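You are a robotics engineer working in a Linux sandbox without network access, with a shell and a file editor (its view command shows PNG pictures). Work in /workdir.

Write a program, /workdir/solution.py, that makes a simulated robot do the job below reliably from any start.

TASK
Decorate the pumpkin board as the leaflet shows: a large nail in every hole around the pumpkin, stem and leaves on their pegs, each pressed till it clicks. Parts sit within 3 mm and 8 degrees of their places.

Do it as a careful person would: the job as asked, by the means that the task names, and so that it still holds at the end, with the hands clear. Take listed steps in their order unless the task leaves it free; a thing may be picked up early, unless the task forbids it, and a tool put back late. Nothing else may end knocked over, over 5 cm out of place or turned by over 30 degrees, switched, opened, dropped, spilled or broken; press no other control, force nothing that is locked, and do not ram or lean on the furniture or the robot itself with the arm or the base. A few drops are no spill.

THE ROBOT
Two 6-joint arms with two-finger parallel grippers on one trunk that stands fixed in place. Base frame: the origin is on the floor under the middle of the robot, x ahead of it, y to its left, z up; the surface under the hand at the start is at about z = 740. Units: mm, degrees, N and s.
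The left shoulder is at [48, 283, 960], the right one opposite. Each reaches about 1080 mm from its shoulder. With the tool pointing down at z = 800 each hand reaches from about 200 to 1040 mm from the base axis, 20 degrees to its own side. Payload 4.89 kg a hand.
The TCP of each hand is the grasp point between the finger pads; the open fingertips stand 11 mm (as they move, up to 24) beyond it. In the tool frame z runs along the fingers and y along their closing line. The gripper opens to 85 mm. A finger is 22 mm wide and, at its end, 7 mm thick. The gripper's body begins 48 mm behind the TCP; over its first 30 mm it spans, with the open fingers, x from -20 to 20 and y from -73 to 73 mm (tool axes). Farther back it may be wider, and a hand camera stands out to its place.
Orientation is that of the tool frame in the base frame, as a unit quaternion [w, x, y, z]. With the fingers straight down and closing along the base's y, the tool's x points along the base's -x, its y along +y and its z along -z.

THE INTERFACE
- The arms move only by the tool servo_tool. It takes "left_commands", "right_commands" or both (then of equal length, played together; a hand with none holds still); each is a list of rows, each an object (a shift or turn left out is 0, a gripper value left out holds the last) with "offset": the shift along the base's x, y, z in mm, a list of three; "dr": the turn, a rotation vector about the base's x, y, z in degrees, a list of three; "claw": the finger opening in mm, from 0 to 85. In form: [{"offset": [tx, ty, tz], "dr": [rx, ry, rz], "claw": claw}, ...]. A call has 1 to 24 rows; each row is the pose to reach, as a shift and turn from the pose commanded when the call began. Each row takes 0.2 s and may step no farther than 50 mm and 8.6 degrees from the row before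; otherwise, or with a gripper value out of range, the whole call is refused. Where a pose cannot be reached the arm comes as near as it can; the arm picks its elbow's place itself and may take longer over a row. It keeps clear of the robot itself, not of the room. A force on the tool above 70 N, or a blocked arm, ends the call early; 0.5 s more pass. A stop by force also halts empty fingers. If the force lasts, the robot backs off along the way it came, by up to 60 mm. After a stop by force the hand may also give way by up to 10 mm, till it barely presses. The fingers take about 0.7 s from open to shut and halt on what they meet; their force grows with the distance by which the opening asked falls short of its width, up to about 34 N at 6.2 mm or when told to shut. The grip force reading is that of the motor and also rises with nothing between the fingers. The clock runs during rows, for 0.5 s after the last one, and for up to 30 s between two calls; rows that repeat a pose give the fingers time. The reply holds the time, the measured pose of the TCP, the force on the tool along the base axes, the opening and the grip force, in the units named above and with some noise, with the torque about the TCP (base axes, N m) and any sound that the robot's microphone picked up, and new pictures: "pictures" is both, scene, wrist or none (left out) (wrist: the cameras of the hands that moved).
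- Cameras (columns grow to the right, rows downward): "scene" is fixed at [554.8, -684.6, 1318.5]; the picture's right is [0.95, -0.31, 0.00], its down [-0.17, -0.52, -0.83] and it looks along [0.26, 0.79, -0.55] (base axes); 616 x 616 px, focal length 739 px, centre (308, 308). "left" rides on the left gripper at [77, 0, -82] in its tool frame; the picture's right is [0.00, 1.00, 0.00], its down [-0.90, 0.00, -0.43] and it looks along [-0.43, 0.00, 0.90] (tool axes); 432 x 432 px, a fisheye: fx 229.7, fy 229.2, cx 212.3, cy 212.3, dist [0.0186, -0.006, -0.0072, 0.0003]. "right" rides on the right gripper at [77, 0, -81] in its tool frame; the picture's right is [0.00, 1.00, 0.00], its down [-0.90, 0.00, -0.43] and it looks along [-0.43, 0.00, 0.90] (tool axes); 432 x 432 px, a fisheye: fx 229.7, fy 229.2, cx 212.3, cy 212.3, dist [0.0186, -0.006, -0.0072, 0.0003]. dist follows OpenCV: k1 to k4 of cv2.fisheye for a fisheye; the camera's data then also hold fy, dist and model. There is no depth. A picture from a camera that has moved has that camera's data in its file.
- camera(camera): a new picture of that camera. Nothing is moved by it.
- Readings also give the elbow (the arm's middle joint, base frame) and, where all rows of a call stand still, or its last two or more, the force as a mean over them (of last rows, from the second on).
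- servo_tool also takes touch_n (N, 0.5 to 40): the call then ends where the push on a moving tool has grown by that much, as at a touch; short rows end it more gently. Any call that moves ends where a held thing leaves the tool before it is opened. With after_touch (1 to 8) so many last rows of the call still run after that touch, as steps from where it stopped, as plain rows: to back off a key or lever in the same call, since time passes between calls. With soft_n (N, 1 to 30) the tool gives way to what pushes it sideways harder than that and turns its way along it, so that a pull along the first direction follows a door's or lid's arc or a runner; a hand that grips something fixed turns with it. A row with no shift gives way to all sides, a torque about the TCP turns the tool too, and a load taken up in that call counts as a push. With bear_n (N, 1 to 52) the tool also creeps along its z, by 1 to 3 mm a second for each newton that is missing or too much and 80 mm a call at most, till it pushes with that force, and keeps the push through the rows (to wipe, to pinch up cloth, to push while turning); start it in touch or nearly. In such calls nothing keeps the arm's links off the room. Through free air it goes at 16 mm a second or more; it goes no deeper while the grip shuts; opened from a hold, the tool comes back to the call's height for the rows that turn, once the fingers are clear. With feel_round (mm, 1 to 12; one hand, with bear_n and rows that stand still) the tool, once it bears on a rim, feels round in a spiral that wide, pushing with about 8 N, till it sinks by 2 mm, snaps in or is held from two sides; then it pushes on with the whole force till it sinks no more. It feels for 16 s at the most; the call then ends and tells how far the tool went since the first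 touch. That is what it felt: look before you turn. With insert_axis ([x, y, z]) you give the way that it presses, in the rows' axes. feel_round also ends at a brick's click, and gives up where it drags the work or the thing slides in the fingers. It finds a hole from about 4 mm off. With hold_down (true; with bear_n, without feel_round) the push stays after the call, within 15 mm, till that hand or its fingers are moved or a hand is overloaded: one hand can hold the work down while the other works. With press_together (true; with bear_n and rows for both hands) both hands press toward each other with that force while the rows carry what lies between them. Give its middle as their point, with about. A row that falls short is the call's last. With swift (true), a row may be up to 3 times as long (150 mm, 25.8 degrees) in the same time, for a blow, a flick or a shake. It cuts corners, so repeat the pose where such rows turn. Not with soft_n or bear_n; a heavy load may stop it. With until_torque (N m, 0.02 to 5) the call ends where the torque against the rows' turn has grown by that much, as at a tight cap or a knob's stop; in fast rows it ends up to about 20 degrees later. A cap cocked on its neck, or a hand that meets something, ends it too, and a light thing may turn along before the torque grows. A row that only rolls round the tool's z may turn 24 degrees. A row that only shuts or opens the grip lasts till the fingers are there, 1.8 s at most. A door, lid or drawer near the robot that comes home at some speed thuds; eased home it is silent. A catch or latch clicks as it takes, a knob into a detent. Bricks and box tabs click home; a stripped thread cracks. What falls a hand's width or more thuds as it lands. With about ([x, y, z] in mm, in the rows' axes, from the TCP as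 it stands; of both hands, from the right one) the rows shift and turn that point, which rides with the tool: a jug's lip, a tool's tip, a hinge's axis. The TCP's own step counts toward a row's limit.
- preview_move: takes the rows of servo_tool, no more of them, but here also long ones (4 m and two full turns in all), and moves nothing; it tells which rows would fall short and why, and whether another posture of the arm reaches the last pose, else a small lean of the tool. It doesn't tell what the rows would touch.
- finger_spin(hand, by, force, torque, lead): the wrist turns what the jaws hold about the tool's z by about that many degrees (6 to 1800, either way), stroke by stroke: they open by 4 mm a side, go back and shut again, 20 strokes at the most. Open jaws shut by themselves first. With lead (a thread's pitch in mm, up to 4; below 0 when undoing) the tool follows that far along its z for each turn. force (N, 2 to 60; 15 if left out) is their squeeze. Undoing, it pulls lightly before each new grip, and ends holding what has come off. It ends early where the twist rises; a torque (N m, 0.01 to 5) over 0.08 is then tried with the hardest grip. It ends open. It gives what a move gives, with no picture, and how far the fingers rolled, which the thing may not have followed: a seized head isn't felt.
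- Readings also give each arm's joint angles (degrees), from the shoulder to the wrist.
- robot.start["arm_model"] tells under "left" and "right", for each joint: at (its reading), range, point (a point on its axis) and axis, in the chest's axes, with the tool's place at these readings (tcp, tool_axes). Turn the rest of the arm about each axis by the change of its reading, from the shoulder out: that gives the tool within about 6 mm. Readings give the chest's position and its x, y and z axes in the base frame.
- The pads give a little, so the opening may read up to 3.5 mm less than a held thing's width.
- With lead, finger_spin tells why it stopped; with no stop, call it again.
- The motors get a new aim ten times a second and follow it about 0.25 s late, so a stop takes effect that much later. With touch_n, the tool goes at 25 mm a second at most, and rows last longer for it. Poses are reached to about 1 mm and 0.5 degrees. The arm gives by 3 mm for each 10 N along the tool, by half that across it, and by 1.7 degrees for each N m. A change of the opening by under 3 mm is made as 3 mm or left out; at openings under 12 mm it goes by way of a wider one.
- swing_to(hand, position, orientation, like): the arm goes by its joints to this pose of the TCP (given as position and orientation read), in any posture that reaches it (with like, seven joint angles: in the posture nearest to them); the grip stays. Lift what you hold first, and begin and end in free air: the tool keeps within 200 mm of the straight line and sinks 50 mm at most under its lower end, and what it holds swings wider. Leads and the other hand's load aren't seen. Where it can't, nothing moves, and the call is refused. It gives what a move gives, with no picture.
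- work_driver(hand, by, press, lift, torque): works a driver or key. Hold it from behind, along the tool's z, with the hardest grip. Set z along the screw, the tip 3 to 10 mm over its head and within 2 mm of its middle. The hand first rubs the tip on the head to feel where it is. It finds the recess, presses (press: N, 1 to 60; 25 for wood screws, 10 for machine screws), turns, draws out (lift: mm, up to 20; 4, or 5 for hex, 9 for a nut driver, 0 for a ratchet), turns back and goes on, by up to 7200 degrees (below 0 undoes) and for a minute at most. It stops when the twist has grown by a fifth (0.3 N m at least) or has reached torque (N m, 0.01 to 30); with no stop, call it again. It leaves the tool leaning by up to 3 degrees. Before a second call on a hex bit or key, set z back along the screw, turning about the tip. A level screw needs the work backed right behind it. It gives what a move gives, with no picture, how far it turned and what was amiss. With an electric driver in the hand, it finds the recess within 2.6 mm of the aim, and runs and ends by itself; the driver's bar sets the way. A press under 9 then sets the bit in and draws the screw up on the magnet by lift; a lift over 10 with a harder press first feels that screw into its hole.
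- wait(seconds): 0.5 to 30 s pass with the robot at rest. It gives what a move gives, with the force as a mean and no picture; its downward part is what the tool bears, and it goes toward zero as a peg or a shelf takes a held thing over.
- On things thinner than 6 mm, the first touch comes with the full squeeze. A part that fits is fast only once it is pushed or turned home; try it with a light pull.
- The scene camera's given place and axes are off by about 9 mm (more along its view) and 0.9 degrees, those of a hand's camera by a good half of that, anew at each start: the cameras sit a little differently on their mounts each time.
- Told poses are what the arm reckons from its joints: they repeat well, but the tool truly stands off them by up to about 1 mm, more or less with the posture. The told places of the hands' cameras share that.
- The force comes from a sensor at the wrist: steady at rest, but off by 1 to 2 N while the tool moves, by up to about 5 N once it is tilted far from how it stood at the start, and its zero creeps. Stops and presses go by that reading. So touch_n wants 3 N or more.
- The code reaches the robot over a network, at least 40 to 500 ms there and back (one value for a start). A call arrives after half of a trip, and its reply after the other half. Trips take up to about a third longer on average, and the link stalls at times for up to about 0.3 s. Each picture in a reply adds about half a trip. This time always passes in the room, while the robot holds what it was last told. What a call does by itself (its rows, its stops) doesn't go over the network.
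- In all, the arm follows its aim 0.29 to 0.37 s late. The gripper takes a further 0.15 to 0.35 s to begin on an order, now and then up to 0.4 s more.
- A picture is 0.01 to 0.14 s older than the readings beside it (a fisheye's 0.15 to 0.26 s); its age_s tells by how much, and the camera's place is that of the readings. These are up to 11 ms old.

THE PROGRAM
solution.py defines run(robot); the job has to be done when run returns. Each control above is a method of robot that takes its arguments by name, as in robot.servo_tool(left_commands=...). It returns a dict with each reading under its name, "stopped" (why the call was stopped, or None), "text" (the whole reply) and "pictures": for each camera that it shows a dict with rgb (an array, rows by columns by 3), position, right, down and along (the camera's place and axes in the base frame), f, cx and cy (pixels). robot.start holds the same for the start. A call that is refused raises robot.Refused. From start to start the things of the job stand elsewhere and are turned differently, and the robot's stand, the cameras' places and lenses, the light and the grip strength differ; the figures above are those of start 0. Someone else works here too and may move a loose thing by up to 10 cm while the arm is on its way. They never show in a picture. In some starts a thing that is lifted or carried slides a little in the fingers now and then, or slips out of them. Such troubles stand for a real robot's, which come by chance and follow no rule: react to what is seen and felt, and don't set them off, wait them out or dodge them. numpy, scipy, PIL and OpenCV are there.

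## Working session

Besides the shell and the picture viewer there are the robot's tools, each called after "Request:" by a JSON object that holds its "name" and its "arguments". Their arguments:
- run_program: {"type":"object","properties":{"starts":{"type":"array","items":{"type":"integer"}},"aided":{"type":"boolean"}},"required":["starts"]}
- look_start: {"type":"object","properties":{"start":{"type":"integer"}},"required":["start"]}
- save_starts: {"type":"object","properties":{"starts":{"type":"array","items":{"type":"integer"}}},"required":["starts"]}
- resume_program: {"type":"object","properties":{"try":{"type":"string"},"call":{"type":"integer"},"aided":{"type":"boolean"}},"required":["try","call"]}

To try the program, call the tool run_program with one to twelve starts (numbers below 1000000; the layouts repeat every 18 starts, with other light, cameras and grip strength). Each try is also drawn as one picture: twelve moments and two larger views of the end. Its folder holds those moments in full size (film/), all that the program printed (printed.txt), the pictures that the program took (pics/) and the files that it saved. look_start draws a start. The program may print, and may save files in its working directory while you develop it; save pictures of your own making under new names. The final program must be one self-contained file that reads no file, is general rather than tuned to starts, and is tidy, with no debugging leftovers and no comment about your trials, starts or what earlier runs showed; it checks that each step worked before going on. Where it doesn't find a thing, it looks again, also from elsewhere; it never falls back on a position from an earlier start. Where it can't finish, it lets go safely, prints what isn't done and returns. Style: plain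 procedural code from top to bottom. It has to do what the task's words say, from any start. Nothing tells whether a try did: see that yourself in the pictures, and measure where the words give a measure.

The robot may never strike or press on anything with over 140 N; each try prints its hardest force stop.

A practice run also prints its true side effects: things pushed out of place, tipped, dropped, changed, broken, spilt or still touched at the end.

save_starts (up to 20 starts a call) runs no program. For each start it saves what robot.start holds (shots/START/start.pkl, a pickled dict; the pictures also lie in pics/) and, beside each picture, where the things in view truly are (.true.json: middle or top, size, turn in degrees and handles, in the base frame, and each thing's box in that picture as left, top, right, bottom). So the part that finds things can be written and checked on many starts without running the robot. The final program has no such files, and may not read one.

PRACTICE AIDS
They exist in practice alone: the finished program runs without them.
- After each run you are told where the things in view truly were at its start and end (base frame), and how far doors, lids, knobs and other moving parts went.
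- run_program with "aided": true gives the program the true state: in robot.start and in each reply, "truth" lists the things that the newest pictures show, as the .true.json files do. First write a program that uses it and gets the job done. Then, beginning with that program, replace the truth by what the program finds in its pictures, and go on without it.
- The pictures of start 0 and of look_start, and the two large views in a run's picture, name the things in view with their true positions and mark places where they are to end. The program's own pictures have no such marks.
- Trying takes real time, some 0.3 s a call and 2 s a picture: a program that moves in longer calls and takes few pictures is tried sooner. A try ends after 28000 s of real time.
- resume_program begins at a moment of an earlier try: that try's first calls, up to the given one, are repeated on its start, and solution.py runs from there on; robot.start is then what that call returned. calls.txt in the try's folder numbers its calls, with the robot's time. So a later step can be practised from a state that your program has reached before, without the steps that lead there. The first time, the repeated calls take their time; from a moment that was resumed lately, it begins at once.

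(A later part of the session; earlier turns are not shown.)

```bash
cd /workdir; cat src/40_map.py src/50_things.py
```

```text
# ---------------------------------------------------------------- the table and what stands on it

CORNER, CELLS = np.array([280.0, -780.0]), (1600, 1000)
TALL, WALL, LEAFLET_LEAN = 270.0, 2000.0, 27.0


def cells(step):
    """The middle of every step-th cell of the table's map, which has one cell to the mm."""
    return np.stack(np.meshgrid(np.arange(0, CELLS[1], step), np.arange(0, CELLS[0], step)), -1) + CORNER


def enlarge(layer, step):
    shift = np.array([[step, 0, 0], [0, step, 0]], np.float32)
    return cv2.warpAffine(layer.astype(np.float32), shift, CELLS[::-1], borderMode=cv2.BORDER_REPLICATE)


def lookup(layer, points):
    k = np.round(np.asarray(points)[..., :2] - CORNER).astype(int)
    return layer[np.clip(k[..., 1], 0, CELLS[0] - 1), np.clip(k[..., 0], 0, CELLS[1] - 1)]


def paint(layer, outline, value, margin=0):
    points = [np.round((outline - CORNER) * 16).astype(np.int32)]
    cv2.fillPoly(layer, points, value, shift=4)
    if margin:
        cv2.polylines(layer, points, True, value, 2 * margin, shift=4)


def grown(layer, radius):
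    return cv2.dilate(layer, cv2.getStructuringElement(cv2.MORPH_ELLIPSE, (2 * radius + 1, 2 * radius + 1)))


def learn_table_hue(hand, pics):
    """The table is the bluest large thing in view; all hues are measured from it."""
    hues = np.concatenate([pic['hue'][::4, ::4][pic['clear'][::4, ::4] > 0] for pic in pics])
    S['table hue'][hand] = np.median(hues[hues.sum(1) < np.median(hues.sum(1))], 0)


def hue_at(pic, points):
    return sample(pic, points, pic['hue']) - S['table hue'][pic['hand']]


def view_weight(pic, points):
    """Near views from straight above count most."""
    distance = np.linalg.norm(points - pic['place'], axis=-1)
    return visible(pic, points) * (distance / 200) ** -4 * (np.abs(pic['place'][2] - points[..., 2]) / distance) ** 6


def hue_mosaic(pics, points, height):
    total, weight = np.zeros(points.shape[:-1] + (2,)), np.zeros(points.shape[:-1])
    for pic in pics:
        near = np.linalg.norm(points - pic['place'][:2], axis=-1) < 1.5 * (pic['place'][2] - S['table'][pic['hand']])
        if near.any():
            surface = at_height(points, S['table'][pic['hand']] + height)[near]
            w = view_weight(pic, surface) ** 2
            total[near] += w[:, None] * hue_at(pic, surface)
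            weight[near] += w
    return (total / (weight[..., None] + 1e-30)).astype(np.float32), weight > 0


def carve(pics, bare, step):
    """For each cell, the height from which on some view shows the bare table behind it."""
    points = cells(step)
    covered = (lookup(bare, points) == 0) & (lookup(grown(bare, 120), points) > 0)
    levels = np.r_[np.arange(4, 60, 6.0), np.arange(64, TALL, 12.0)]
    column = np.repeat(points[covered][:, None], len(levels), 1)
    free = np.zeros(column.shape[:2], bool)
    open_table = cv2.erode(bare, np.ones((5, 5)))
    for pic in pics:
        table = S['table'][pic['hand']]
        near = np.linalg.norm(column[:, 0] - pic['place'][:2], axis=1) < 420
        spots = at_height(column[near], table + levels)
        drop = pic['place'][2] - spots[..., 2:]
        behind = pic['place'] + (spots - pic['place']) * (pic['place'][2] - table) / np.maximum(drop, 1)
        free[near] |= (visible(pic, spots) & (drop[..., 0] > 20) & (lookup(open_table, behind) > 0)
                       & (hue_at(pic, spots).sum(-1) < 0.05))
    free = free[:, :-2] & free[:, 1:-1] & free[:, 2:]
    heights = np.where(lookup(bare, points) > 0, 0, TALL).astype(np.float32)
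    heights[covered] = np.where(free.any(1), levels[free.argmax(1)], TALL)
    tall = grown(np.where(heights > 80, cv2.medianBlur(heights, 3), 0), 4)
    return enlarge(np.where(heights > 0, np.maximum(heights, tall), 0), step)


def match_outline(likeness, allowed, points, outline, yaws):
    """Where the outline best encloses the likeness, within the allowed cells: pose and score."""
    inside, outside = (likeness * allowed).astype(np.float32), likeness.astype(np.float32)
    step = points[0, 1, 0] - points[0, 0, 0]
    half = int(np.linalg.norm(outline, axis=1).max() / step) + 6
    best = (np.zeros(3), -1.0)
    for yaw in yaws:
        body = np.zeros((2 * half + 1, 2 * half + 1), np.float32)
        corners = placed(np.array([0, 0, yaw]), outline) / step + half
        cv2.fillPoly(body, [np.round(corners * 16).astype(np.int32)], 1, shift=4)
        band = grown(body, round(8 / step)) - body
        body = cv2.erode(body, np.ones((2, 2)))
        score = cv2.filter2D(inside, -1, body / body.sum()) - cv2.filter2D(outside, -1, band / band.sum())
        row, column = np.unravel_index(score.argmax(), score.shape)
        if score[row, column] > best[1]:
            best = np.r_[points[row, column], yaw], score[row, column]
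    return best


def fit_outline(pics, outline, pose, foot, thick, spacing, reaches=(4.0, 2.5, 1.5), tint=1.0):
    """Fits a flat coloured thing's silhouette; returns the pose and the share of its edge that agrees.

    With a tint of 1 only colour counts, so that shadows don't show; with less, brightness counts too.
    """
    points, normals = edge_points(outline, spacing)
    for reach in reaches:
        where, out = placed(pose, points), placed(np.r_[0, 0, pose[2]], normals)
        targets, in_view = [], 0
        for pic in pics:
            facing = ((pic['place'][:2] - where) * out).sum(1) > 0
            z = S['table'][pic['hand']] + foot + np.where(facing, 0, thick)
            balance = np.exp(S['table hue'][pic['hand']])
            pale = mixed(pic, (-0.5 * tint / balance[0], -0.5 * tint, balance[1]))
            offset, rise = edge_offsets(pic, pale, where, out, z[:, None], reach)
            in_view += np.isfinite(rise).sum()
            good = np.flatnonzero(np.nan_to_num(rise) > 4)
            targets.append((good, where[good] + offset[good, None] * out[good], np.where(facing[good], 0.6, 1.0)))
        index, target, weight = (np.concatenate(column) for column in zip(*targets))
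        if len(index) < 8:
            return pose, 0.0
        start = pose
        fit = least_squares(lambda p: np.r_[weight * ((placed(p, points[index]) - target) * out[index]).sum(1),
                                            0.05 * (p - start)], pose, loss='cauchy', f_scale=0.25 * reach)
        pose = fit.x
    return pose, (np.abs(fit.fun[:-3]) < 0.8).sum() / in_view


def find_blocks(pics, heights):
    """The flat wooden blocks, which are as thick as the board."""
    points = cells(3)
    hue, _ = hue_mosaic(pics, points, BOARD_THICK)
    wood, allowed = np.clip(hue.sum(-1) / 0.1 - 1.2, 0, 1), lookup(heights, points) < 130
    blocks = []
    for _ in range(4):
        pose, score = match_outline(wood, allowed, points, BLOCK, np.arange(0, 180, 6.0))
        if score < 0.45:
            break
        near = sorted(pics, key=lambda pic: np.linalg.norm(pic['place'][:2] - pose[:2]))[:8]
        pose, agreement = fit_outline(near, BLOCK, pose, 0, BOARD_THICK, 8, (6.0, 3.0, 2.0))
        if agreement > 0.5:
            blocks.append(pose)
        allowed &= np.linalg.norm(points - pose[:2], axis=-1) > 60
    return blocks


def slabs():
    """The board and the blocks, each as its pose and outline."""
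    return [(S['board'], BOARD_HALF * SQUARE)] + [(pose, BLOCK) for pose in S['blocks']]


def lean_leaflet(heights):
    """No view gets behind the leaflet, so it is mapped as a wall; it truly leans back from its foot."""
    first = int(S['board'][0] - CORNER[0])
    tall = heights[:, first:] >= TALL - 1
    foot = first + tall.argmax(1)
    labels, _ = ndimage.label(tall.any(1) & (np.abs(foot - foot[int(S['board'][1] - CORNER[1])]) < 20))
    rows = labels == labels[int(S['board'][1] - CORNER[1])]
    if 330 < rows.sum() < 520:
        depth = np.arange(CELLS[1]) - np.percentile(foot[rows], 20) + 6
        region = np.ix_(ndimage.binary_dilation(rows, iterations=25), depth > -20)
        heights[region] = np.minimum(heights[region], np.maximum(depth[depth > -20], 0) / np.tan(np.radians(LEAFLET_LEAN)))


def table_edges(bare):
    """The map's columns of the table's front and back edges and the row of its left edge; walls stand at the last two."""
    rows = bare[bare.any(1)]
    fronts, backs = rows.argmax(1), CELLS[1] - rows[:, ::-1].argmax(1)
    front = int(np.median(fronts))
    left = np.percentile(CELLS[0] - bare[::-1, front + 40:front + 540].argmax(0), 35)
    return front, int(np.median(backs[backs >= np.percentile(backs, 80)])), int(left)


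def map_table(pics):
    """Maps the table's extent, the blocks, and the height of everything that isn't part of the job."""
    hue, seen = hue_mosaic(pics, cells(2), 0)
    covered = ((cv2.GaussianBlur(hue.sum(-1), (0, 0), 1) > 0.06) | ~seen).astype(np.uint8)
    covered = enlarge(cv2.morphologyEx(covered, cv2.MORPH_OPEN, np.ones((4, 4))), 2)
    labels, _ = ndimage.label(covered < 0.5)
    bare = (labels == 1 + np.bincount(labels.ravel())[1:].argmax()).astype(np.uint8)
    paint(bare, placed(S['board'], BOARD_HALF * SQUARE), 0)
    heights = carve(pics, bare, 4)
    S['blocks'] = find_blocks(pics, heights)
    for pose, outline in slabs():
        paint(heights, placed(pose, outline), 0, 22)
    lean_leaflet(heights)
    front, back, left = table_edges(bare)
    S['front'], S['left'] = CORNER + (front, left)
    heights[:, :front + 27] = 0
    heights[left + 5:] = heights[:, back + 5:] = WALL
    S['others'] = heights
    S['foreign'] = cv2.morphologyEx((heights > 0).astype(np.uint8), cv2.MORPH_OPEN,
                                    cv2.getStructuringElement(cv2.MORPH_ELLIPSE, (55, 55)))


def supports(margin=0):
    """The height of the flat surface under each cell: the table, the board or a block."""
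    layer = np.zeros(CELLS, np.float32)
    for pose, outline in slabs():
        paint(layer, placed(pose, outline), BOARD_THICK, margin)
    return layer


# ---------------------------------------------------------------- finding the parts and the nails

def part_outline(name):
    """The part's outline, anticlockwise, about its hole and in the axes that it has on the board."""
    if name == 'stem':
        return STEM_CORNERS - PEGS[name]
    base, tip = LEAF_ENDS[name] - PEGS[name]
    spine = np.linspace(base, tip, len(LEAF_HALF_WIDTHS))
    across = LEAF_HALF_WIDTHS[:, None] * along(heading_of(tip - base) + 90)
    return np.r_[spine - across, (spine + across)[-2:0:-1]]


def part_likeness(name, hue):
    red, yellow = hue[..., 0], hue[..., 1]
    if name == 'yellow leaf':
        return np.clip((yellow - 0.55) / 0.2, 0, 1) * (red > 0.08) * (red < 0.5)
    if name == 'green leaf':
        return np.clip((yellow - 0.12) / 0.15, 0, 1) * (red < 0.03)
    return np.clip((red + yellow - 0.1) / 0.12, 0, 1) * (red > 0.4 * yellow) * (red < 0.6)


def find_part(name, pics, points):
    """The part as a dict of its pose and the height that it lies on, or None."""
    flat = supports()
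    support = lookup(flat, points)
    hue, _ = hue_mosaic(pics, points, support + PART_THICK)
    blocks = np.zeros(CELLS, np.float32)
    for pose in S['blocks']:
        paint(blocks, placed(pose, BLOCK), 1, 4)
    likeness = part_likeness(name, hue) * ((lookup(blocks, points) == 0) | (name != 'stem'))
    allowed = lookup(S['foreign'], points) == 0
    outline = part_outline(name)
    for _ in range(3):
        pose, score = match_outline(likeness, allowed, points, outline, np.arange(0, 360, 8.0))
        if score < 0.45:
            return None
        foot = float(lookup(flat, placed(pose, outline.mean(0))))
        near = sorted(pics, key=lambda pic: -view_weight(pic, at_height(pose, S['table'][pic['hand']])))[:3]
        fits = [fit_outline(near, outline, start, foot, PART_THICK, 3) for start in part_starts(name, pose)]
        fitted, agreement = max(fits, key=lambda fit: fit[1])
        if agreement > 0.45:
            return dict(name=name, pose=fitted, foot=foot, standing=False, score=1.0, lead=1.0)
        allowed &= np.linalg.norm(points - placed(pose, outline.mean(0)), axis=-1) > 20
    return None


def part_starts(name, pose):
    """The pose itself and, since a leaf looks much the same both ways round, its reverse."""
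    middle = part_outline(name).mean(0)
    reverse = np.r_[placed(pose, 2 * middle), pose[2] + 180]
    return [pose] if name == 'stem' else [pose, reverse]


def surface_kinds():
    """Labels each cell by the even ground that a lying nail would show against; 0 where there is none."""
    kinds = (grown(S['others'], 2) < 12).astype(np.uint8)
    kinds[:, :int(S['front'] - CORNER[0]) + 25] = 0
    board = S['board']
    for pose, outline, kind in [(board, BOARD_HALF * SQUARE, 2)] + [(pose, BLOCK, 4) for pose in S['blocks']]:
        paint(kinds, placed(pose, outline), 0, 2 if kind == 2 else 1)
        paint(kinds, placed(pose, outline - 3 * np.sign(outline)), kind)
    for y in PLANK_LINES:
        paint(kinds, placed(board, SQUARE * [BOARD_HALF, 1] + [0, y]), 0)
    paint(kinds, placed(board, PUMPKIN + 1.2 * PUMPKIN_NORMALS), 0)
    paint(kinds, placed(board, PUMPKIN - 2.2 * PUMPKIN_NORMALS), 3)
    for hole in HOLES:
        paint(kinds, placed(board, hole + 3.8 * along(np.arange(0, 360, 30))), 0)
    for name, peg in PEGS.items():
        paint(kinds, placed(board, peg + part_outline(name)), 0, 5)
    for part in S['loose']:
        if part['name'] in PEGS and part['score'] > SURE:
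            paint(kinds, placed(part['pose'], part_outline(part['name'])), 0, 2)
    return kinds


def relief(pics, points, step, kinds, flat):
    """Fine light and dark marks at the points (x, y, height over the table), and where they are seen."""
    total, weight = np.zeros(points.shape[:2], np.float32), np.zeros(points.shape[:2], np.float32)
    for pic in pics:
        table = S['table'][pic['hand']]
        near = np.maximum(*(np.abs(points[..., k] - pic['place'][k]) for k in (0, 1))) < 1.1 * (pic['place'][2] - table)
        if not near.any():
            continue
        window = ndimage.find_objects(near.astype(np.uint8))[0]
        spots = points[window] + table * UP
        sight = (pic['place'] - spots) / (pic['place'][2] - spots[..., 2:])
        rise = points[window][..., 2:]
        kind = lookup(kinds, spots)
        ground = lookup(flat, spots)
        usable = visible(pic, spots) & (lookup(kinds, spots - sight * (rise - ground[..., None])) == kind)
        usable &= lookup(flat, spots + sight * np.maximum(BOARD_THICK + 1.5 - rise, 0)) <= ground
        warmth = hue_at(pic, spots).sum(-1)
        usable &= (warmth < 0.3) | (kind == 4)
        light = np.log(np.maximum(sample(pic, spots, pic['grey'], cv2.INTER_CUBIC), 0) + 25)
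        level = np.where(kind == 4, -warmth, light + 1.5 * warmth * (kind == 1))
        marks = np.zeros_like(level)
        for value in np.unique(kind[kind > 0]):
            mask = (usable & (kind == value)).astype(np.float32)
            around, share = (cv2.GaussianBlur(a, (0, 0), 6 / step) for a in (level * mask, mask))
            marks += mask * (level - around / (share + 1e-6))
        w = view_weight(pic, spots) * usable * (kind > 0)
        total[window] += w * marks
        weight[window] += w
    return total / np.maximum(weight, 0.03), (weight > 0.015).astype(np.float32)


def shifted(image, step, s, t=0.0):
    """The image as it is s mm along its rows and t mm down its columns from each pixel."""
    shift = np.array([[1, 0, -s / step], [0, 1, -t / step]], np.float32)
    return cv2.warpAffine(image, shift, image.shape[::-1])


def ridges(marks, step, length):
    """How much brighter than both its sides a streak of this length along the rows is."""
    line = cv2.GaussianBlur(marks, (0, 0), sigmaX=0.3 * length / step, sigmaY=0.5 / step)
    return line - np.maximum(shifted(line, step, 0, 3.2), shifted(line, step, 0, -3.2))


def shank_strength(marks, step):
    """How well a streak of a nail's length, and no longer, lies along the rows about each pixel."""
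    ridge = ridges(marks, step, 9)
    pieces = np.array([shifted(ridge, step, s) for s in (-11, -4, 4, 11)])
    beyond = np.maximum(shifted(ridge, step, -28), 0) + np.maximum(shifted(ridge, step, 28), 0)
    return 0.5 * (pieces.min(0) + pieces.mean(0)) - 0.35 * beyond


PATCH = grid(np.zeros(2), 40, 0.5)[60:-60]


def nail_looks():
    """A lying nail's shank, head, cast shadow and halo over PATCH, for light from all round."""
    def drawn(outline, blur):
        image = np.zeros(PATCH.shape[:2], np.float32)
        corners = (outline - [HEAD_BACK, 0] - PATCH[0, 0]) * 8 - 0.5
        large = cv2.fillPoly(cv2.resize(image, None, fx=4, fy=4), [np.round(corners + 2).astype(np.int32)], 1)
        return cv2.GaussianBlur(cv2.resize(large, image.shape[::-1], interpolation=cv2.INTER_AREA), (0, 0), 2 * blur)

    shank = np.array([(0, -1.3), (NAIL_LENGTH - 3, -1.3), (NAIL_LENGTH, 0), (NAIL_LENGTH - 3, 1.3), (0, 1.3)])
    heights = HEAD_RADIUS - shank[:, :1] * np.tan(np.radians(NAIL_SLOPE))
    rim = HEAD_RADIUS * along(np.arange(0, 360, 20.0))
    body, head = drawn(shank, 0.6), drawn(SQUARE * [0.8, 5.2], 0.6)
    aside = 1 - np.clip(body + head, 0, 1)
    halo = -(drawn(shank * [1, 2], 2.5) * np.linspace(1.3, 0, PATCH.shape[1]) + drawn(rim, 2.5)) * aside
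    looks = []
    for light in [length * along(bearing) for length in (0.5, 1.0) for bearing in range(0, 360, 30)]:
        disc = (HEAD_RADIUS + rim[:, :1]) * light + rim * [0, 1] + np.sign(rim[:, :1] * light[0]) * [0.7, 0]
        cast = np.maximum(drawn(shank * [1, 1.3] + heights * light, 1.0), drawn(disc, 1.0))
        looks.append([body, head, -cast * aside, halo])
    return np.array(looks, np.float32)


NAIL_LOOKS = nail_looks()
SHANK_HEIGHTS = np.clip(3.4 - PATCH[..., 0] * np.tan(np.radians(NAIL_SLOPE)), 1.2, HEAD_RADIUS)


def nail_patch(pics, pose, foot, ground, height):
    """The marks about a nail's pose and on its level, and where they are seen."""
    points = placed(pose, PATCH)
    marks, seen = relief(pics, at_height(points, foot + height), 0.5, *ground)
    level = lookup(ground[1], points) == foot
    return marks * level, seen * level


def straighten(marks, pose):
    """Moves the pose onto the streak that the patch shows."""
    s, t = np.arange(-15, 15.1, 3.0), np.arange(-3, 3.1, 0.5)
    ridge = np.maximum(ridges(marks, 0.5, 5), 0)[np.ix_(20 + (2 * t).astype(int), 80 + (2 * s).astype(int))]
    share = np.maximum(ridge - 0.5 * ridge.max(0), 0) + 1e-9
    slope, offset = np.polyfit(s, t @ share / share.sum(0), 1, w=np.sqrt(ridge.max(0) + 1e-3))
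    return np.r_[placed(pose, [0, offset]), pose[2] + np.degrees(np.arctan(slope))]


def head_strength(marks, seen):
    """For each column of the patch, how clearly a head's rim lies across the middle row."""
    line = cv2.GaussianBlur(marks, (0, 0), 1.1)
    bar = seen * (line - np.maximum(shifted(line, 0.5, 2.8), shifted(line, 0.5, -2.8)))
    arms = np.array([bar[rows].sum(0) / (seen[rows].sum(0) + 1) for rows in (np.s_[11:16], np.s_[25:30])])
    return np.clip(0.5 * (arms.min(0) + arms.mean(0)), 0, 0.1)


def slide_to_head(marks, seen, heads, pose):
    """Moves the pose along the streak to where a nail, rather than endless stripes, best explains the patch."""
    shifts, shares = np.arange(-16, 17, 2), []
    for shift in shifts:
        window = np.s_[:, 16 + shift:PATCH.shape[1] - 24 + shift]
        w, looks = seen[window], NAIL_LOOKS[..., 16:-24]
        data, model = (w * (a - (w * a).sum(-1, keepdims=True) / (w.sum(-1, keepdims=True) + 1e-6))
                       for a in (np.clip(marks[window], -0.3, 0.3), looks))
        data, model = data.ravel(), model.reshape(len(looks), 4, -1)
        overlap = model @ data
        amounts = np.linalg.solve(model @ model.transpose(0, 2, 1) + np.diag([0.5, 4, 2, 20]), overlap[..., None])[..., 0]
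        explained = (amounts * overlap).sum(1) * (amounts[:, 2] + amounts[:, 3] > 0)
        shares.append(explained.max() / (data @ data + 0.012 ** 2 * len(data)) + 3 * heads[39 + shift:46 + shift].max())
    k = int(np.clip(np.argmax(shares), 1, len(shifts) - 2))
    a, b, c = shares[k - 1:k + 2]
    shift = shifts[k] / 2 + np.clip(0.5 * (a - c) / min(a - 2 * b + c, -1e-9), -1, 1)
    return np.r_[placed(pose, [shift, 0]), pose[2]], max(shares)


def fit_lying_nail(pics, pose, foot, ground):
    """Refines a nail's pose, finds which end is the head, and tells how sure it is of the nail and of that end."""
    def patch_at(at, height):
        return nail_patch(pics, at, foot, ground, height)

    pose = straighten(patch_at(pose, 3.4)[0], pose)
    heads, reverse = head_strength(*patch_at(pose, 8.0)), pose + [0, 0, 180]
    fits = [slide_to_head(*patch_at(start, SHANK_HEIGHTS), ends, start) for start, ends in ((pose, heads), (reverse, heads[::-1]))]
    pose = max(fits, key=lambda fit: fit[1])[0]
    pose = straighten(patch_at(pose, SHANK_HEIGHTS)[0], pose)
    marks, seen = patch_at(pose, SHANK_HEIGHTS)
    pose, share = slide_to_head(marks, seen, head_strength(*patch_at(pose, 8.0)), pose)
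    strength = shank_strength(marks, 0.5)[19:22, 76:85].max()
    flanked = min(seen[14:18, 46:90].mean(), seen[23:27, 46:90].mean())
    lead = abs(fits[0][1] - fits[1][1])
    plainness = min(strength / 0.08, 1) * min(0.5 + 2 * lead, 1) if foot else min(0.4 + strength / 0.08, 1)
    score = share * plainness * min(0.3 + 1.5 * flanked, 1)
    return dict(name='nail', pose=pose, foot=foot, standing=False, score=score, lead=lead)


def turned_views(images, points, headings):
    """For each heading, the pose of a frame that has it along its rows, and the images in that frame."""
    step, size = points[0, 1, 0] - points[0, 0, 0], int(np.hypot(*points.shape[:2]))
    middle = (points[0, 0] + points[-1, -1]) / 2
    for heading in headings:
        frame = np.r_[placed(np.r_[middle, heading], np.full(2, -step * size / 2)), heading]
        back = np.c_[along(heading), along(heading + 90), (frame[:2] - points[0, 0]) / step]
        yield frame, [cv2.warpAffine(image, back, (size, size), flags=cv2.INTER_LINEAR | cv2.WARP_INVERSE_MAP) for image in images]


def nails_by_streaks(pics, points, ground):
    """Nails that show as light streaks on even ground."""
    marks = relief(pics, at_height(points, lookup(ground[1], points) + 3.4), 1.0, *ground)[0]
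    peaks = []
    for frame, (turned,) in turned_views([marks], points, np.arange(0, 180, 6.0)):
        score = shank_strength(turned, 1.0)
        for row, column in np.argwhere((score == cv2.dilate(score, np.ones((7, 21)))) & (score > 0.012)):
            peaks.append((score[row, column], np.r_[placed(frame, [column, row]), frame[2]]))
    nails, tried = [], []
    for _, pose in sorted(peaks, key=lambda peak: -peak[0]):
        if len(tried) < 100 and not any(same_streak(pose, other) for other in tried):
            tried.append(pose)
            near = sorted(pics, key=lambda pic: -view_weight(pic, at_height(pose, S['table'][pic['hand']])))
            nails.append(fit_lying_nail(near[:8], pose, float(lookup(ground[1], pose)), ground))
    return nails


def edge_field(pics, points, height, kinds):
    """The edges over the board's plain parts, as cosine and sine of twice their normal's heading, and where they are seen."""
    total, weight = 0, 0
    for pic in pics:
        spots = at_height(points, board_top(pic['hand']) + height)
        behind = spots + (spots - pic['place']) * height / (pic['place'][2] - spots[..., 2:])
        level = np.log(np.maximum(sample(pic, spots, pic['grey'], cv2.INTER_CUBIC), 0) + 25)
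        down, right = np.gradient(cv2.GaussianBlur(level, (0, 0), 0.7), 0.5)
        w = view_weight(pic, spots) * np.isin(lookup(kinds, behind), (2, 3))
        total += w * (right + 1j * down) ** 2 / (right ** 2 + down ** 2 + 0.04 ** 2)
        weight += w
    field = total / np.maximum(weight, 0.03)
    return np.dstack([field.real, field.imag, np.minimum(weight / 0.03, 1)]).astype(np.float32)


def nails_by_edges(pics, points, kinds):
    """Nails on the board's white, where they are no lighter than the ground and only their edges show."""
    def mean_over(field, normal, length, width):
        box = cv2.blur(field, (2 * length + 1, 2 * width + 1))
        return box[..., :2] @ along(2 * normal).astype(np.float32) / np.maximum(box[..., 2], 0.6)

    rims = np.concatenate([placed(S['board'], peg + part_outline(name)) for name, peg in PEGS.items()])
    white = points[lookup(kinds, points) == 2]
    if len(white) < 400:
        return []
    points = np.stack(np.meshgrid(*(np.arange(low - 5, high + 5, 0.5) for low, high in zip(white.min(0), white.max(0)))), -1)
    fields = [edge_field(pics, points, height, kinds) for height in (3.4, 7.0)]
    nails = []
    for frame, (low, high) in turned_views(fields, points, np.arange(0, 180, 4.0)):
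        sides, bars = mean_over(low, frame[2] + 90, 15, 1), mean_over(high, frame[2], 3, 2)
        pieces = np.array([shifted(sides, 0.5, s, t) for s in (-9, 9) for t in (-1.4, 1.4)])
        beyond = np.maximum(sum(shifted(sides, 0.5, s, t) for s in (-30, 30) for t in (-1.4, 1.4)), 0)
        shank = 0.5 * (pieces.min(0) + pieces.mean(0)) - 0.15 * beyond
        heads = np.array([shifted(bars, 0.5, s, -3.7) + shifted(bars, 0.5, s, 3.7) for s in (-HEAD_BACK, HEAD_BACK)]) / 2
        score = shank + 0.6 * np.clip(heads.max(0), -0.2, shank) - 0.08
        for row, column in np.argwhere((score == cv2.dilate(score, np.ones((15, 41)))) & (score > 0.15)):
            ends = heads[:, row, column]
            pose = np.r_[placed(frame, [column / 2, row / 2]), frame[2] + 180 * ends.argmax()]
            if (lookup(kinds, placed(pose, np.linspace((-19, 0), (19, 0), 20))) == 2).mean() > 0.2:
                in_shade = np.linalg.norm(rims - pose[:2], axis=1).min() < 18
                nails.append(dict(name='nail', pose=pose, foot=BOARD_THICK, standing=False, lead=np.ptp(ends),
                                  score=score[row, column] - 0.2 * in_shade))
    return nails


def find_lying_nails(pics, points, least=0.25):
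    """The lying nails as dicts of pose (middle, heading from head to tip), foot and score, the surest first."""
    ground = surface_kinds(), supports(1)
    nails = nails_by_streaks(pics, points, ground) + nails_by_edges(pics, points, ground[0])
    nails = sorted((nail for nail in nails if nail['score'] > least), key=lambda nail: -nail['score'])
    kept = []
    for nail in nails:
        if not any(same_nail(nail['pose'], other['pose']) for other in kept):
            kept.append(nail)
    return kept


def same_streak(a, b):
    gap = placed(np.r_[0, 0, -b[2]], a[:2] - b[:2])
    return abs(gap[0]) < 26 and abs(gap[1]) < 4 or np.linalg.norm(gap) < 8


def same_nail(a, b):
    """Whether two poses lie on one streak, share their head, or overlap at their upper ends."""
    upper = np.linspace((-HEAD_BACK, 0), (5, 0), 13)
    gaps = np.linalg.norm(placed(a, upper)[:, None] - placed(b, upper), axis=-1)
    return same_streak(a, b) or gaps[0, 0] < 7 or gaps.min() < 3


def find_standing_nails(pics):
    """Nails that stand in a block: their heads hide the wood in every view."""
    nails = []
    r = np.linalg.norm(grid(np.zeros(2), 9, 0.5), axis=-1)
    disc, ring = ((mask / mask.sum()).astype(np.float32) for mask in (r < HEAD_RADIUS - 0.5, (r > 6.5) & (r < 9)))
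    for pose in S['blocks']:
        local = grid(np.zeros(2), 76, 0.5)[76:-76]
        points = placed(pose, local)
        total, weight = np.zeros(local.shape[:2]), np.zeros(local.shape[:2])
        for pic in pics:
            top = board_top(pic['hand'])
            spots = at_height(points, top + NAIL_STANDS)
            behind = pic['place'] + (spots - pic['place']) * (pic['place'][2] - top) / (pic['place'][2] - spots[..., 2:])
            inside = np.abs(placed(np.r_[0, 0, -pose[2]], behind[..., :2] - pose[:2])) < BLOCK[2] - 2
            w = view_weight(pic, spots) * inside.all(-1)
            total += w * np.clip(hue_at(pic, spots).sum(-1) / 0.18 - 0.7, 0, 1)
            weight += w
        wood = np.where(weight > 0.01, total / (weight + 1e-9), 1).astype(np.float32)
        score = cv2.filter2D(wood, -1, ring) - cv2.filter2D(wood, -1, disc)
        for row, column in np.argwhere((score == ndimage.maximum_filter(score, 25)) & (score > 0.55)):
            nails.append(dict(name='nail', pose=np.r_[points[row, column], 0], foot=BOARD_THICK, standing=True,
                              score=score[row, column], lead=1.0))
    return nails
```

```bash
cd /workdir; cat src/60_plan.py src/65_grips.py src/70_arm.py
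```

```text
# ---------------------------------------------------------------- reach, room and ways
# A hand's pose is (x, y, z, yaw, tilt), with the TCP's place.

ARM_BASE = np.array([60.0, 420.0, 960.0])
UPPER_ARM, FOREARM, ARM_OFFSET, WRIST_LINK, WRIST_TO_TCP = 425.0, 392.2, 134.0, 100.0, 241.8
BALL = np.array([(0, 0, -1)] + [(*(r * along(a)), z) for r, z in ((0.7, -0.7), (1, 0)) for a in range(0, 360, 45)])
NO_LOAD = np.zeros((0, 3))
CRUISE = 52.0


def parked(hand):
    """Where a hand waits while the other one works."""
    return np.array([420, 370 * SIDE[hand], 1000, 0, 0], float)


def pose_for(point, spot, yaw, tilt):
    """The pose that brings a point of the tool's frame to a spot."""
    return np.r_[spot - attitude(yaw, tilt) @ point, yaw, tilt]


def moved(pose, shift):
    return pose + np.r_[shift, 0, 0]


def raised(pose, height):
    return moved(pose, height * UP)


def carried(poses, points):
    """Points of the tool's frame in the base frame."""
    return poses[..., None, :3] + points @ np.swapaxes(attitude(poses[..., 3], poses[..., 4]), -1, -2)


def posture(hand, poses):
    """The arm's stretch, heading and wrist roll at each pose, and points along its wrist and forearm."""
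    base = ARM_BASE * [1, SIDE[hand], 1]
    axes = attitude(poses[:, 3], poses[:, 4])
    x, z = axes[..., 0], axes[..., 2]
    wrist = poses[:, :3] - WRIST_TO_TCP * z - base
    lean = np.degrees(np.arcsin(np.minimum(ARM_OFFSET / np.hypot(*wrist.T[:2]), 1)))
    heading = heading_of(wrist.T) + SIDE[hand] * lean
    ahead, aside = at_height(along(heading), 0), at_height(along(heading + 90), 0)
    link = np.cross(z, aside)
    link /= np.linalg.norm(link, axis=1, keepdims=True)
    knuckle = wrist - WRIST_LINK * link
    out, up = (knuckle * ahead).sum(1), knuckle[:, 2]
    span = np.hypot(out, up)
    roll = np.degrees(np.arctan2((x * np.cross(link, z)).sum(1), -(x * link).sum(1)))
    rise = np.arctan2(up, out) + np.arccos(np.minimum((UPPER_ARM ** 2 + span ** 2 - FOREARM ** 2) / (2 * UPPER_ARM * span), 1))
    elbow = UPPER_ARM * (np.cos(rise)[:, None] * ahead + np.sin(rise)[:, None] * UP)
    end = knuckle + SIDE[hand] * ARM_OFFSET * aside
    bones = ((wrist + 90 * z, wrist - 20 * z, 4), (wrist, knuckle - 20 * link, 4), (knuckle, end, 5), (end, elbow, 9))
    return span, heading, roll, base + np.concatenate([np.linspace(a, b, n, axis=1) for a, b, n in bones], 1)


def strain(hand, poses, slack=0.0):
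    """How near each pose is to the arm's limits: 0 well inside, infinite out of reach."""
    span, _, roll, _ = posture(hand, poses)
    cost = (np.maximum(span - 740, 0) / 45) ** 2 + np.maximum(np.abs(roll) - 155, 0) / 15
    return np.where((span < 809 + slack) & (span > 220 - slack) & (np.abs(roll) < 171 + slack), cost, np.inf)


def skin(box, spacing):
    """Points all over a box's faces."""
    lines = [np.linspace(a, b, int(np.ceil(abs(b - a) / spacing)) + 1) for a, b in np.reshape(box, (3, 2))]
    points = np.stack(np.meshgrid(*lines, indexing='ij'), -1)
    outer = np.ones(points.shape[:3], bool)
    outer[1:-1, 1:-1, 1:-1] = False
    return points[outer]


@lru_cache(None)
def hand_points(opening):
    """Points on the finger ends, and on the rest of the hand with its camera."""
    boxes = finger_boxes(opening)
    ends = [skin(box, 4) for box in boxes[0::4] + boxes[1::4]]
    boxes = boxes[2::4] + boxes[3::4] + [(-20, 20, -40, 40, -70, -48), (55, 99, -22, 22, -104, -60),
                                         (40, 77, -15, 15, -140, -100), (-62, -40, -20, 20, -125, -78)]
    barrel = [(*(radius * along(a)), z) for z, radius in ((-64, 38), (-80, 40), (-100, 43), (-120, 45), (-140, 45))
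              for a in range(0, 360, 15)]
    return np.concatenate(ends), np.concatenate([skin(box, 10) for box in boxes] + [barrel])


def shapes_of(thing):
    """A loose thing as outlines, each with its height over the table."""
    if thing['name'] != 'nail':
        return [(placed(thing['pose'], part_outline(thing['name'])), thing['foot'] + PART_THICK)]
    if thing['standing']:
        return [(placed(thing['pose'], HEAD_RADIUS * SQUARE), thing['foot'] + NAIL_STANDS)]
    boxes = ((0, NAIL_LENGTH / 2, 1, 4.0), (-6, 13, 1, 5.4), (-12, 7, 1, 7.0), (-HEAD_BACK, 1, HEAD_RADIUS, 2 * HEAD_RADIUS))
    return [(placed(thing['pose'], SQUARE * [length, width] + [x, 0]), thing['foot'] + top) for x, length, width, top in boxes]


def obstacles(hand, without=None, foot=0.0):
    """Height maps of all that is in a hand's way, widened for its finger ends, its body and its arm."""
    things = [thing for thing in S['loose'] if thing is not without and thing['score'] > SURE + 0.04 * len(thing['failed'])]
    shapes = [shape for thing in things for shape in shapes_of(thing)]
    for name, peg in PEGS.items():
        outline, height = (part_outline(name), PART_THICK) if name in S['set'] else (PEG_HALF * SQUARE, PEG_TALL)
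        shapes.append((placed(S['board'], peg + outline), BOARD_THICK + height))
    shapes += [(placed(S['board'], hole + HEAD_RADIUS * SQUARE), BOARD_THICK + NAIL_STANDS + 2)
               for k, hole in enumerate(HOLES) if k in S['set']]
    shapes += [(parked(other)[:2] + 120 * along(np.arange(0, 360, 30)), WALL) for other in HANDS if other != hand]
    heights = supports()
    for outline, height in sorted(shapes, key=lambda shape: shape[1]):
        paint(heights, outline, float(height))
    heights = np.maximum(heights, S['others'])
    heights[heights > foot + 0.5] += 1.5
    body = grown(heights, 5)
    return dict(tight=grown(heights, 1), roomy=grown(heights, 3), body=body, arm=cv2.dilate(body, np.ones((25, 25))))


def is_clear(hand, poses, opening, room, gap=0.0, load=NO_LOAD, fit='roomy'):
    """At which of the poses the arm, the hand and its load stay the gap above everything."""
    ends, body = hand_points(round(opening))
    clear = np.ones(len(poses), bool)
    for points, layer, margin in ((np.r_[ends, load], fit, 0), (body, 'body', 2), (None, 'arm', 8)):
        if clear.any():
            if points is None:
                spots = (posture(hand, poses[clear])[3][:, :, None] + 45 * BALL).reshape(clear.sum(), -1, 3)
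            else:
                spots = carried(poses[clear], points)
            clear[clear] = (spots[..., 2] - S['table'][hand] - lookup(room[layer], spots) >= gap + margin).all(1)
    return clear


def unwound(hand, pose):
    """The same pose, with its yaw counted within the wrist's range."""
    heading = posture(hand, pose[None])[1][0]
    return np.r_[pose[:3], heading + wrap(pose[3] - heading), pose[4]]


def between(start, goal, pivot=0.0, step=40.0):
    """Rows from one pose to another; seen from above, a point pivot mm behind the TCP goes straight."""
    def back(poses):
        return pivot * attitude(poses[..., 3], poses[..., 4])[..., :2, 2]

    swing = np.hypot(*(goal - start)[3:])
    length = np.linalg.norm((goal - start)[:3] - np.r_[back(goal) - back(start), 0]) + pivot * np.radians(swing)
    shares = np.linspace(0, 1, int(max(length / step, swing / 7.2)) + 2)[1:, None]
    poses = start + shares * (goal - start)
    poses[:, :2] += back(poses) - back(start) - shares * (back(goal) - back(start))
    return poses


def route(hand, start, goal, opening, room, load=NO_LOAD):
    """Rows of a clear way between two poses in free air, or None."""
    start, goal = unwound(hand, start), unwound(hand, goal)
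    middle = (start + goal) / 2
    hub = np.r_[640, 0.5 * middle[1] + 60 * SIDE[hand], max(middle[2], S['table'][hand] + 150), middle[3], 0]
    ends = np.r_[hand_points(round(opening))[0], load]
    cruise = [raised(pose, max(S['table'][hand] + CRUISE - carried(pose, ends)[:, 2].min(), 0)) for pose in (start, goal)]
    ways = [cruise, []] if np.linalg.norm((goal - start)[:2]) > 130 else [[]]
    for height in (20, 45, 80):
        level = max(start[2], goal[2]) + height - 20
        ways += [[raised(middle, height)], [raised(start, height), raised(goal, height)],
                 [raised(start, level - start[2]), raised(goal, level - goal[2])]]
    ways += [[hub], [raised(start, 25), hub, raised(goal, 25)], [raised(start, 70), raised(hub, 60), raised(goal, 70)]]
    for way in ways:
        corners = [start, *way, goal]
        for pivot in (0.0, WRIST_TO_TCP):
            fine = np.concatenate([between(a, b, pivot, 12.0) for a, b in zip(corners, corners[1:])])
            roll = posture(hand, fine)[2]
            if (np.isfinite(strain(hand, fine, 2.5)).all() and (np.abs(np.diff(roll)) < 90).all()
                    and is_clear(hand, fine, opening, room, 5.0, load).all()):
                legs = [between(a, b, pivot) for a, b in zip(corners, corners[1:])]
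                return np.concatenate([np.r_[leg, leg[-1:]] for leg in legs])
    return None


# ---------------------------------------------------------------- choosing grips and places

CAMERA = np.array([77.0, 0.0, -82.0])
HELD_HEAD = np.array([-7.3, 0.0, 20.6])
PICK_TILT = 50.0
SET_TILT = PICK_TILT - 90 + NAIL_SLOPE
NAIL_AXIS = attitude(0, SET_TILT).T @ -UP
HELD_TIP = HELD_HEAD + NAIL_LENGTH * NAIL_AXIS
# Spot, yaw and width of the grip across each part's sides.
PART_GRIPS = {'stem': ((0, 8), 90, 24.8), 'yellow leaf': ((-7, 1.2), -10.5, 34.0), 'green leaf': ((7, 1.6), 13.2, 34.0)}
TILTS = (0, 10, -10, 20, -20, 30, -30, 40, 50)


def pad_point(width, tilt, height):
    """The middle of the pads at this height over their lowest corner."""
    s, c = np.sin(np.radians(abs(tilt))), np.cos(np.radians(tilt))
    inward = min(11, height / (2 * s + 1e-9))
    return np.array([np.sign(tilt) * (inward - 11), 0, fingertip(width) - (height - inward * s) / c])


def grips_for(thing):
    """The ways to take a thing: each brings a point of the tool to a spot of the thing."""
    def grip(kind, point, spot, yaw, tilt, width, opening, cost):
        return dict(kind=kind, point=point, spot=np.array(spot), yaw=yaw, tilt=tilt, width=width, opening=opening, cost=cost)

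    if thing['name'] != 'nail':
        middle, heading, width = PART_GRIPS[thing['name']]
        ways = [('sides', middle, heading, width, 0)]
        for skew in range(-75, 91, 15):
            x, y = placed(np.r_[0, 0, -heading - skew], part_outline(thing['name'])).T
            spot = placed(np.r_[0, 0, heading + skew], (x.mean(), (y.min() + y.max()) / 2))
            ways.append(('askew', spot, heading + skew, np.ptp(y), 2.5 + abs(np.sin(np.radians(2 * skew))) + abs(skew) / 90))
        return [grip(kind, pad_point(width, tilt, 4.5), (*spot, 6), yaw + flip, tilt, width, span + spare,
                     price + abs(tilt - 10) / 20 + (spare < 10))
                for kind, spot, yaw, span, price in ways for flip in (0, 180) for tilt in TILTS for spare in (7, 13)]
    if thing['standing']:
        return [grip('head', HELD_HEAD, (0, 0, NAIL_STANDS - 1), yaw, SET_TILT, 10.4, 20, 0) for yaw in range(0, 360, 15)]
    grips = [grip('head', HELD_HEAD, (-HEAD_BACK, 0, HEAD_RADIUS), 180, PICK_TILT, 10.4, opening, cost)
             for opening, cost in ((20, 0), (16, 1))]
    for flip, tilt in [(flip, tilt) for flip in (0, 180) for tilt in TILTS]:
        price = abs(tilt - 5) / 20
        grips += [grip('shank', pad_point(3, tilt, 3.0 - 0.1 * x), (x, 0, 3.5 - 0.1 * x), flip + skew, tilt, 2.5,
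                       12 + 0.45 * abs(skew), price + abs(skew) / 15 + abs(x + 3) / 8)
                  for x in (-3, 4, 11, 18) for skew in (0, 15, -15, 30, -30)]
        grips += [grip('faces', np.array([x, 0, fingertip(1) + 1.9]), (-HEAD_BACK, 0, HEAD_RADIUS), 90 + flip + skew, tilt,
                       1.0, 12, 1.5 + price + abs(skew) / 12 + (x / 9) ** 2)
                  for x in (0, 5, -5, 8, -8, 11, -11) for skew in (0, 10, -10, 20, -20)]
    return grips


def grip_pose(hand, thing, grip):
    spot = np.r_[placed(thing['pose'], grip['spot'][:2]), S['table'][hand] + thing['foot'] + grip['spot'][2]]
    return pose_for(grip['point'], spot, thing['pose'][2] + grip['yaw'], grip['tilt'])


def load_of(hand, thing, grip):
    """Points on the underside of the held thing, in the tool's frame."""
    if grip['kind'] == 'head':
        return np.linspace(HELD_HEAD, HELD_TIP, 10)
    outline = np.linspace((-20, 0), (20, 0), 10) if thing['name'] == 'nail' else edge_points(part_outline(thing['name']), 4)[0]
    pose = grip_pose(hand, thing, grip)
    return (at_height(placed(thing['pose'], outline), S['table'][hand] + thing['foot']) - pose[:3]) @ attitude(*pose[3:])


def hover(hand, pose, opening, room, load=NO_LOAD, least=30):
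    """The lowest pose over this one from which the hand can move off sideways, or None."""
    poses = np.array([raised(pose, least + more) for more in (0, 12, 28, 60)])
    good = np.isfinite(strain(hand, poses)) & is_clear(hand, poses, opening, room, 6.0, load)
    return poses[good.argmax()] if good.any() else None


def can_grip(hand, thing, grip, room, fit):
    pose = grip_pose(hand, thing, grip)
    return (np.isfinite(strain(hand, pose[None])[0])
            and all(is_clear(hand, pose[None], opening, room, fit=fit)[0] for opening in (grip['opening'], grip['width']))
            and hover(hand, pose, grip['opening'], room, load_of(hand, thing, grip)) is not None)


def on_board(name):
    """The part as it is to lie."""
    return dict(name=name, pose=np.r_[placed(S['board'], PEGS[name]), S['board'][2]], foot=BOARD_THICK)


def nail_pose(hand, spot, height, yaw, tip=HELD_TIP, tilt=SET_TILT):
    """The pose that holds the nail upright, its tip at this height over a spot of the board."""
    return pose_for(tip, np.r_[spot, board_top(hand) + height], yaw, tilt)


def setting_yaws(hand, hole, room):
    """The yaws at which the hand can set a nail into the hole and see it do so, the best first."""
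    spot, middle = placed(S['board'], HOLES[hole]), placed(S['board'], PUMPKIN_MIDDLE)
    others = placed(S['board'], HOLES[[k for k in range(len(HOLES)) if k in S['set']]]) - spot
    options = []
    for yaw in range(-180, 180, 10):
        poses = np.array([nail_pose(hand, spot, -14, yaw), nail_pose(hand, spot, 25, yaw),
                          nail_pose(hand, middle - 20 * along(yaw), -3, yaw)])
        seen = placed(np.r_[0, 0, -yaw], others)
        hidden = ((np.abs(seen[:, 1]) < 12) & (np.abs(seen[:, 0] + 20) < 50)).any()
        cost = strain(hand, poses).max() + abs(posture(hand, poses)[2][0]) / 40 + 3 * hidden
        if cost < 20 and is_clear(hand, poses, 20, room, 1.0).all():
            options.append((cost, yaw))
    return [yaw for _, yaw in sorted(options)]


def leads_home(hand, thing, grip, goal, room):
    """Whether the hand can set the thing into its place without another grip."""
    if thing['name'] != 'nail':
        return can_grip(hand, on_board(goal), grip, room, 'tight')
    if ('yaws', goal) not in room:
        room['yaws', goal] = setting_yaws(hand, goal, room)
    return grip['kind'] == 'head' and len(room['yaws', goal]) > 0


def grip_key(hand, grip):
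    return hand, grip['kind'], grip['yaw'], grip['tilt']


def best_grip(thing, goal, rooms, direct):
    """The cheapest way to take a thing, as (cost, hand, grip, direct), or None."""
    grips = [grip for grip in grips_for(thing) if not direct or grip['kind'] in ('head', 'sides')]
    options = []
    for hand in rooms:
        poses = np.array([grip_pose(hand, thing, grip) for grip in grips])
        costs = strain(hand, raised(poses, 30))
        if direct and thing['name'] != 'nail':
            costs += strain(hand, np.array([raised(grip_pose(hand, on_board(goal), grip), 30) for grip in grips]))
        for cost, grip in zip(costs, grips):
            cost += grip['cost'] + (hand != S['active']) + 4 * thing['failed'].count(grip_key(hand, grip))
            options += [(cost + more, hand, grip, fit) for more, fit in ((0, 'roomy'), (2.5, 'tight')) if cost < np.inf]
    for cost, hand, grip, fit in sorted(options, key=lambda option: option[0]):
        if can_grip(hand, thing, grip, rooms[hand], fit) and (not direct or leads_home(hand, thing, grip, goal, rooms[hand])):
            return cost + 7 * (not direct), hand, grip, direct
    return None


def plan_pick(thing, goal):
    """The cheaper of taking the thing straight to its place and of laying it down handier first."""
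    rooms = {hand: obstacles(hand, thing, thing['foot']) for hand in HANDS}
    plan = best_grip(thing, goal, rooms, True)
    if plan and plan[0] < 7:
        return plan
    plans = [plan for plan in (plan, best_grip(thing, goal, rooms, False)) if plan]
    return min(plans, key=lambda plan: plan[0]) if plans else None


def plan_rest(hand, thing, grip, goal):
    """Where to lay the held thing so that it is easy to take again: the thing as it would lie, or None."""
    rooms = {other: obstacles(other) for other in HANDS}
    spots = cells(20).reshape(-1, 2)
    free = ndimage.distance_transform_edt(rooms[hand]['tight'][::4, ::4] == 0) * 4
    free = np.minimum(lookup(enlarge(free, 4), spots), spots[:, 0] - S['front'] - 25)
    costs = np.linalg.norm(spots - (590, 150 * SIDE[hand]), axis=1) + 5 * np.maximum(90 - free, 0)
    options = []
    for tried, k in enumerate(np.argsort(np.where(free > 45, costs, np.inf))[:min(60, (free > 45).sum())]):
        for heading in range(0, 360, 20):
            lying = dict(thing, pose=np.r_[spots[k], heading], foot=0.0, standing=False, failed=[])
            if can_grip(hand, lying, grip, rooms[hand], 'roomy'):
                plans = [best_grip(dict(lying, pose=lying['pose'] + [0, 0, roll]), goal, rooms, True) for roll in (-15, 15)]
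                if all(plans) and abs(wrap(heading)) > 25:
                    options.append((sum(plan[0] for plan in plans) + strain(hand, grip_pose(hand, lying, grip)[None])[0], lying))
        if options and min(cost for cost, _ in options) < 4 + tried:
            break
    return min(options, key=lambda option: option[0])[1] if options else None


def viewpoints(hand, spot, attitudes, room, opening, lowest=125):
    """Clear poses that bring the hand's camera close over a spot of the table, the best first."""
    shifts = [np.zeros(2)] + [r * along(a) for r in (30, 60, 100) for a in range(0, 360, 45)]
    places = np.array([(*shift, height) for shift in shifts for height in lowest + np.array([0, 15, 35, 60, 95, 145])])
    poses, costs = [], []
    for yaw, tilt, price in attitudes:
        axes = attitude(yaw, tilt)
        sight = -places @ axes
        aimed = (np.abs(np.degrees(np.arctan2(-sight[:, 0], sight[:, 2])) - 15) < 40) & (np.abs(sight[:, 1]) < 0.6 * sight[:, 2])
        tcp = np.r_[spot, S['table'][hand]] + places - axes @ CAMERA
        poses.append(np.c_[tcp, np.tile((yaw, tilt), (len(places), 1))][aimed])
        costs.append((price + places[:, 2] + 1.2 * np.linalg.norm(places[:, :2], axis=1))[aimed])
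    poses, costs = np.concatenate(poses), np.concatenate(costs)
    costs = costs + 5 * strain(hand, poses)
    for k in np.argsort(costs)[:np.isfinite(costs).sum()]:
        if is_clear(hand, poses[k][None], opening, room, 10.0)[0]:
            yield poses[k]


# ---------------------------------------------------------------- moving the hands

def call(name, **arguments):
    reply = getattr(S['robot'], name)(**arguments)
    if 'left_position' in reply:
        S['reading'] = reply
    S['clicked'] |= 'snap' in reply['text']
    return reply


def measured(hand):
    w, x, y, z = S['reading'][hand + '_orientation']
    return np.array(S['reading'][hand + '_position'], float), Rotation.from_quat([x, y, z, w]).as_matrix()


def opening_of(hand):
    return S['reading'][hand + '_opening']


def mask_decorations(pic):
    """Masks the nails that stand in the board and the parts that are fast on it."""
    top = board_top(pic['hand'])
    solids = [(HOLES[hole] + radius * along(np.arange(0, 360, 30)), heights) for hole in set(S['set']) - set(PEGS)
              for radius, heights in ((3, (0, NAIL_STANDS)), (7.5, (NAIL_STANDS - 2, NAIL_STANDS + 1)))]
    solids += [(PEGS[name] + part_outline(name) + 3.5 * normals_of(part_outline(name)), (0, PART_THICK + 1))
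               for name in set(S['done']) & set(PEGS)]
    for outline, heights in solids:
        corners = np.concatenate([at_height(placed(S['board'], outline), top + height) for height in heights])
        cv2.fillConvexPoly(pic['clear'], hull_of(pic, corners), 0)


def look(hand):
    raw = call('camera', camera=hand)['pictures'][hand]
    pic = prepare(raw, hand, *measured(hand), opening_of(hand))
    mask_decorations(pic)
    return pic


def take_bearings(hand):
    """Goes on from where the hand is found to be."""
    position, axes = S['told'][hand] = measured(hand)
    yaw = heading_of(axes[:2, 1]) - 90
    tilt = np.degrees(np.arctan2(axes[2, 0], -axes[2, 2]))
    S['pose'][hand] = unwound(hand, np.r_[position, yaw, tilt])


def lose(hand):
    """Notes where to look for the held thing: where it came from, and first where the hand is."""
    S['search'] = [S['held']['thing']['pose'][:2], measured(hand)[0][:2]]
    S['held'] = None


def follow(hand, poses, opening=None, touch=None):
    """Plays the poses, one to a row. Returns whether a touch ended the move; any other stop is trouble."""
    for first in range(0, len(poses), 24):
        position, axes = S['told'][hand]
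        rows = [dict(offset=(pose[:3] - position).tolist(),
                     dr=Rotation.from_matrix(attitude(*pose[3:]) @ axes.T).as_rotvec(degrees=True).tolist(),
                     **({} if opening is None else {'claw': float(opening)})) for pose in poses[first:first + 24]]
        reply = call('servo_tool', **{hand + '_commands': rows}, **({} if touch is None else {'touch_n': touch}))
        last = np.array(poses[first:first + 24][-1])
        touched = 'as much as was asked' in reply['text']
        if 'left the tool' in reply['text'] and S['held']:
            lose(hand)
        if not touched and (reply['stopped'] or 'stopped in row' in reply['text'] or 'out of reach' in reply['text']):
            take_bearings(hand)
            raise RuntimeError(f'the {hand} hand was stopped on its way')
        if touched:
            last[2] = measured(hand)[0][2]
        S['pose'][hand], S['told'][hand] = last, (last[:3], attitude(*last[3:]))
        if touched:
            return True
    return False


def glide(hand, goal, opening=None):
    """Goes straight to a pose in free air, and comes to rest there."""
    if np.degrees(Rotation.from_matrix(measured(hand)[1] @ S['told'][hand][1].T).magnitude()) > 0.9:
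        take_bearings(hand)
    rows = between(unwound(hand, S['pose'][hand]), unwound(hand, goal))
    follow(hand, np.r_[rows, rows[-1:]], opening)


def travel(hand, goal, opening, room):
    """Goes to a pose by a clear way; a hand with a load keeps its grip. Returns whether there was a way."""
    load, opening = (S['held']['load'], opening_of(hand)) if S['held'] else (NO_LOAD, opening)
    lifts = np.array([0, 10, 22, 38, 70])
    starts = np.array([raised(S['pose'][hand], lift) for lift in lifts])
    free = np.isfinite(strain(hand, starts, 2.5))
    for width in np.linspace(opening_of(hand), opening, 2 + int(abs(opening - opening_of(hand)) / 10)):
        free &= is_clear(hand, starts, width, room, 5.0, load)
    rows = route(hand, starts[free.argmax()], goal, opening, room, load) if free.any() else None
    if rows is None:
        return False
    if not free[0]:
        rise(hand, lifts[free.argmax()])
    if abs(opening - opening_of(hand)) > 1.5:
        set_fingers(hand, opening)
    follow(hand, rows)
    return True


def lower(hand, depth, touch=3.5, step=0.6):
    """Lowers the hand by up to this depth; returns whether it met something."""
    return follow(hand, between(S['pose'][hand], raised(S['pose'][hand], -depth), step=step), touch=touch)


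def rise(hand, height, step=10.0):
    rows = between(S['pose'][hand], raised(S['pose'][hand], height), step=step)
    follow(hand, np.r_[rows, rows[-1:]])


def set_fingers(hand, opening):
    if call('servo_tool', **{hand + '_commands': [{'claw': float(opening)}]})['stopped']:
        take_bearings(hand)
    return opening_of(hand)


def activate(hand):
    """Makes way for one hand by parking the other."""
    other = S['active']
    if other not in (hand, None) and not travel(other, parked(other), 50, obstacles(other)):
        high = within_reach(other, raised(S['pose'][other], max(S['table'][other] + 130 - S['pose'][other][2], 0)))
        for pose in (high, np.r_[640, 150 * SIDE[other], 950, high[3], 0], parked(other)):
            glide(other, pose)
    S['active'] = hand
```

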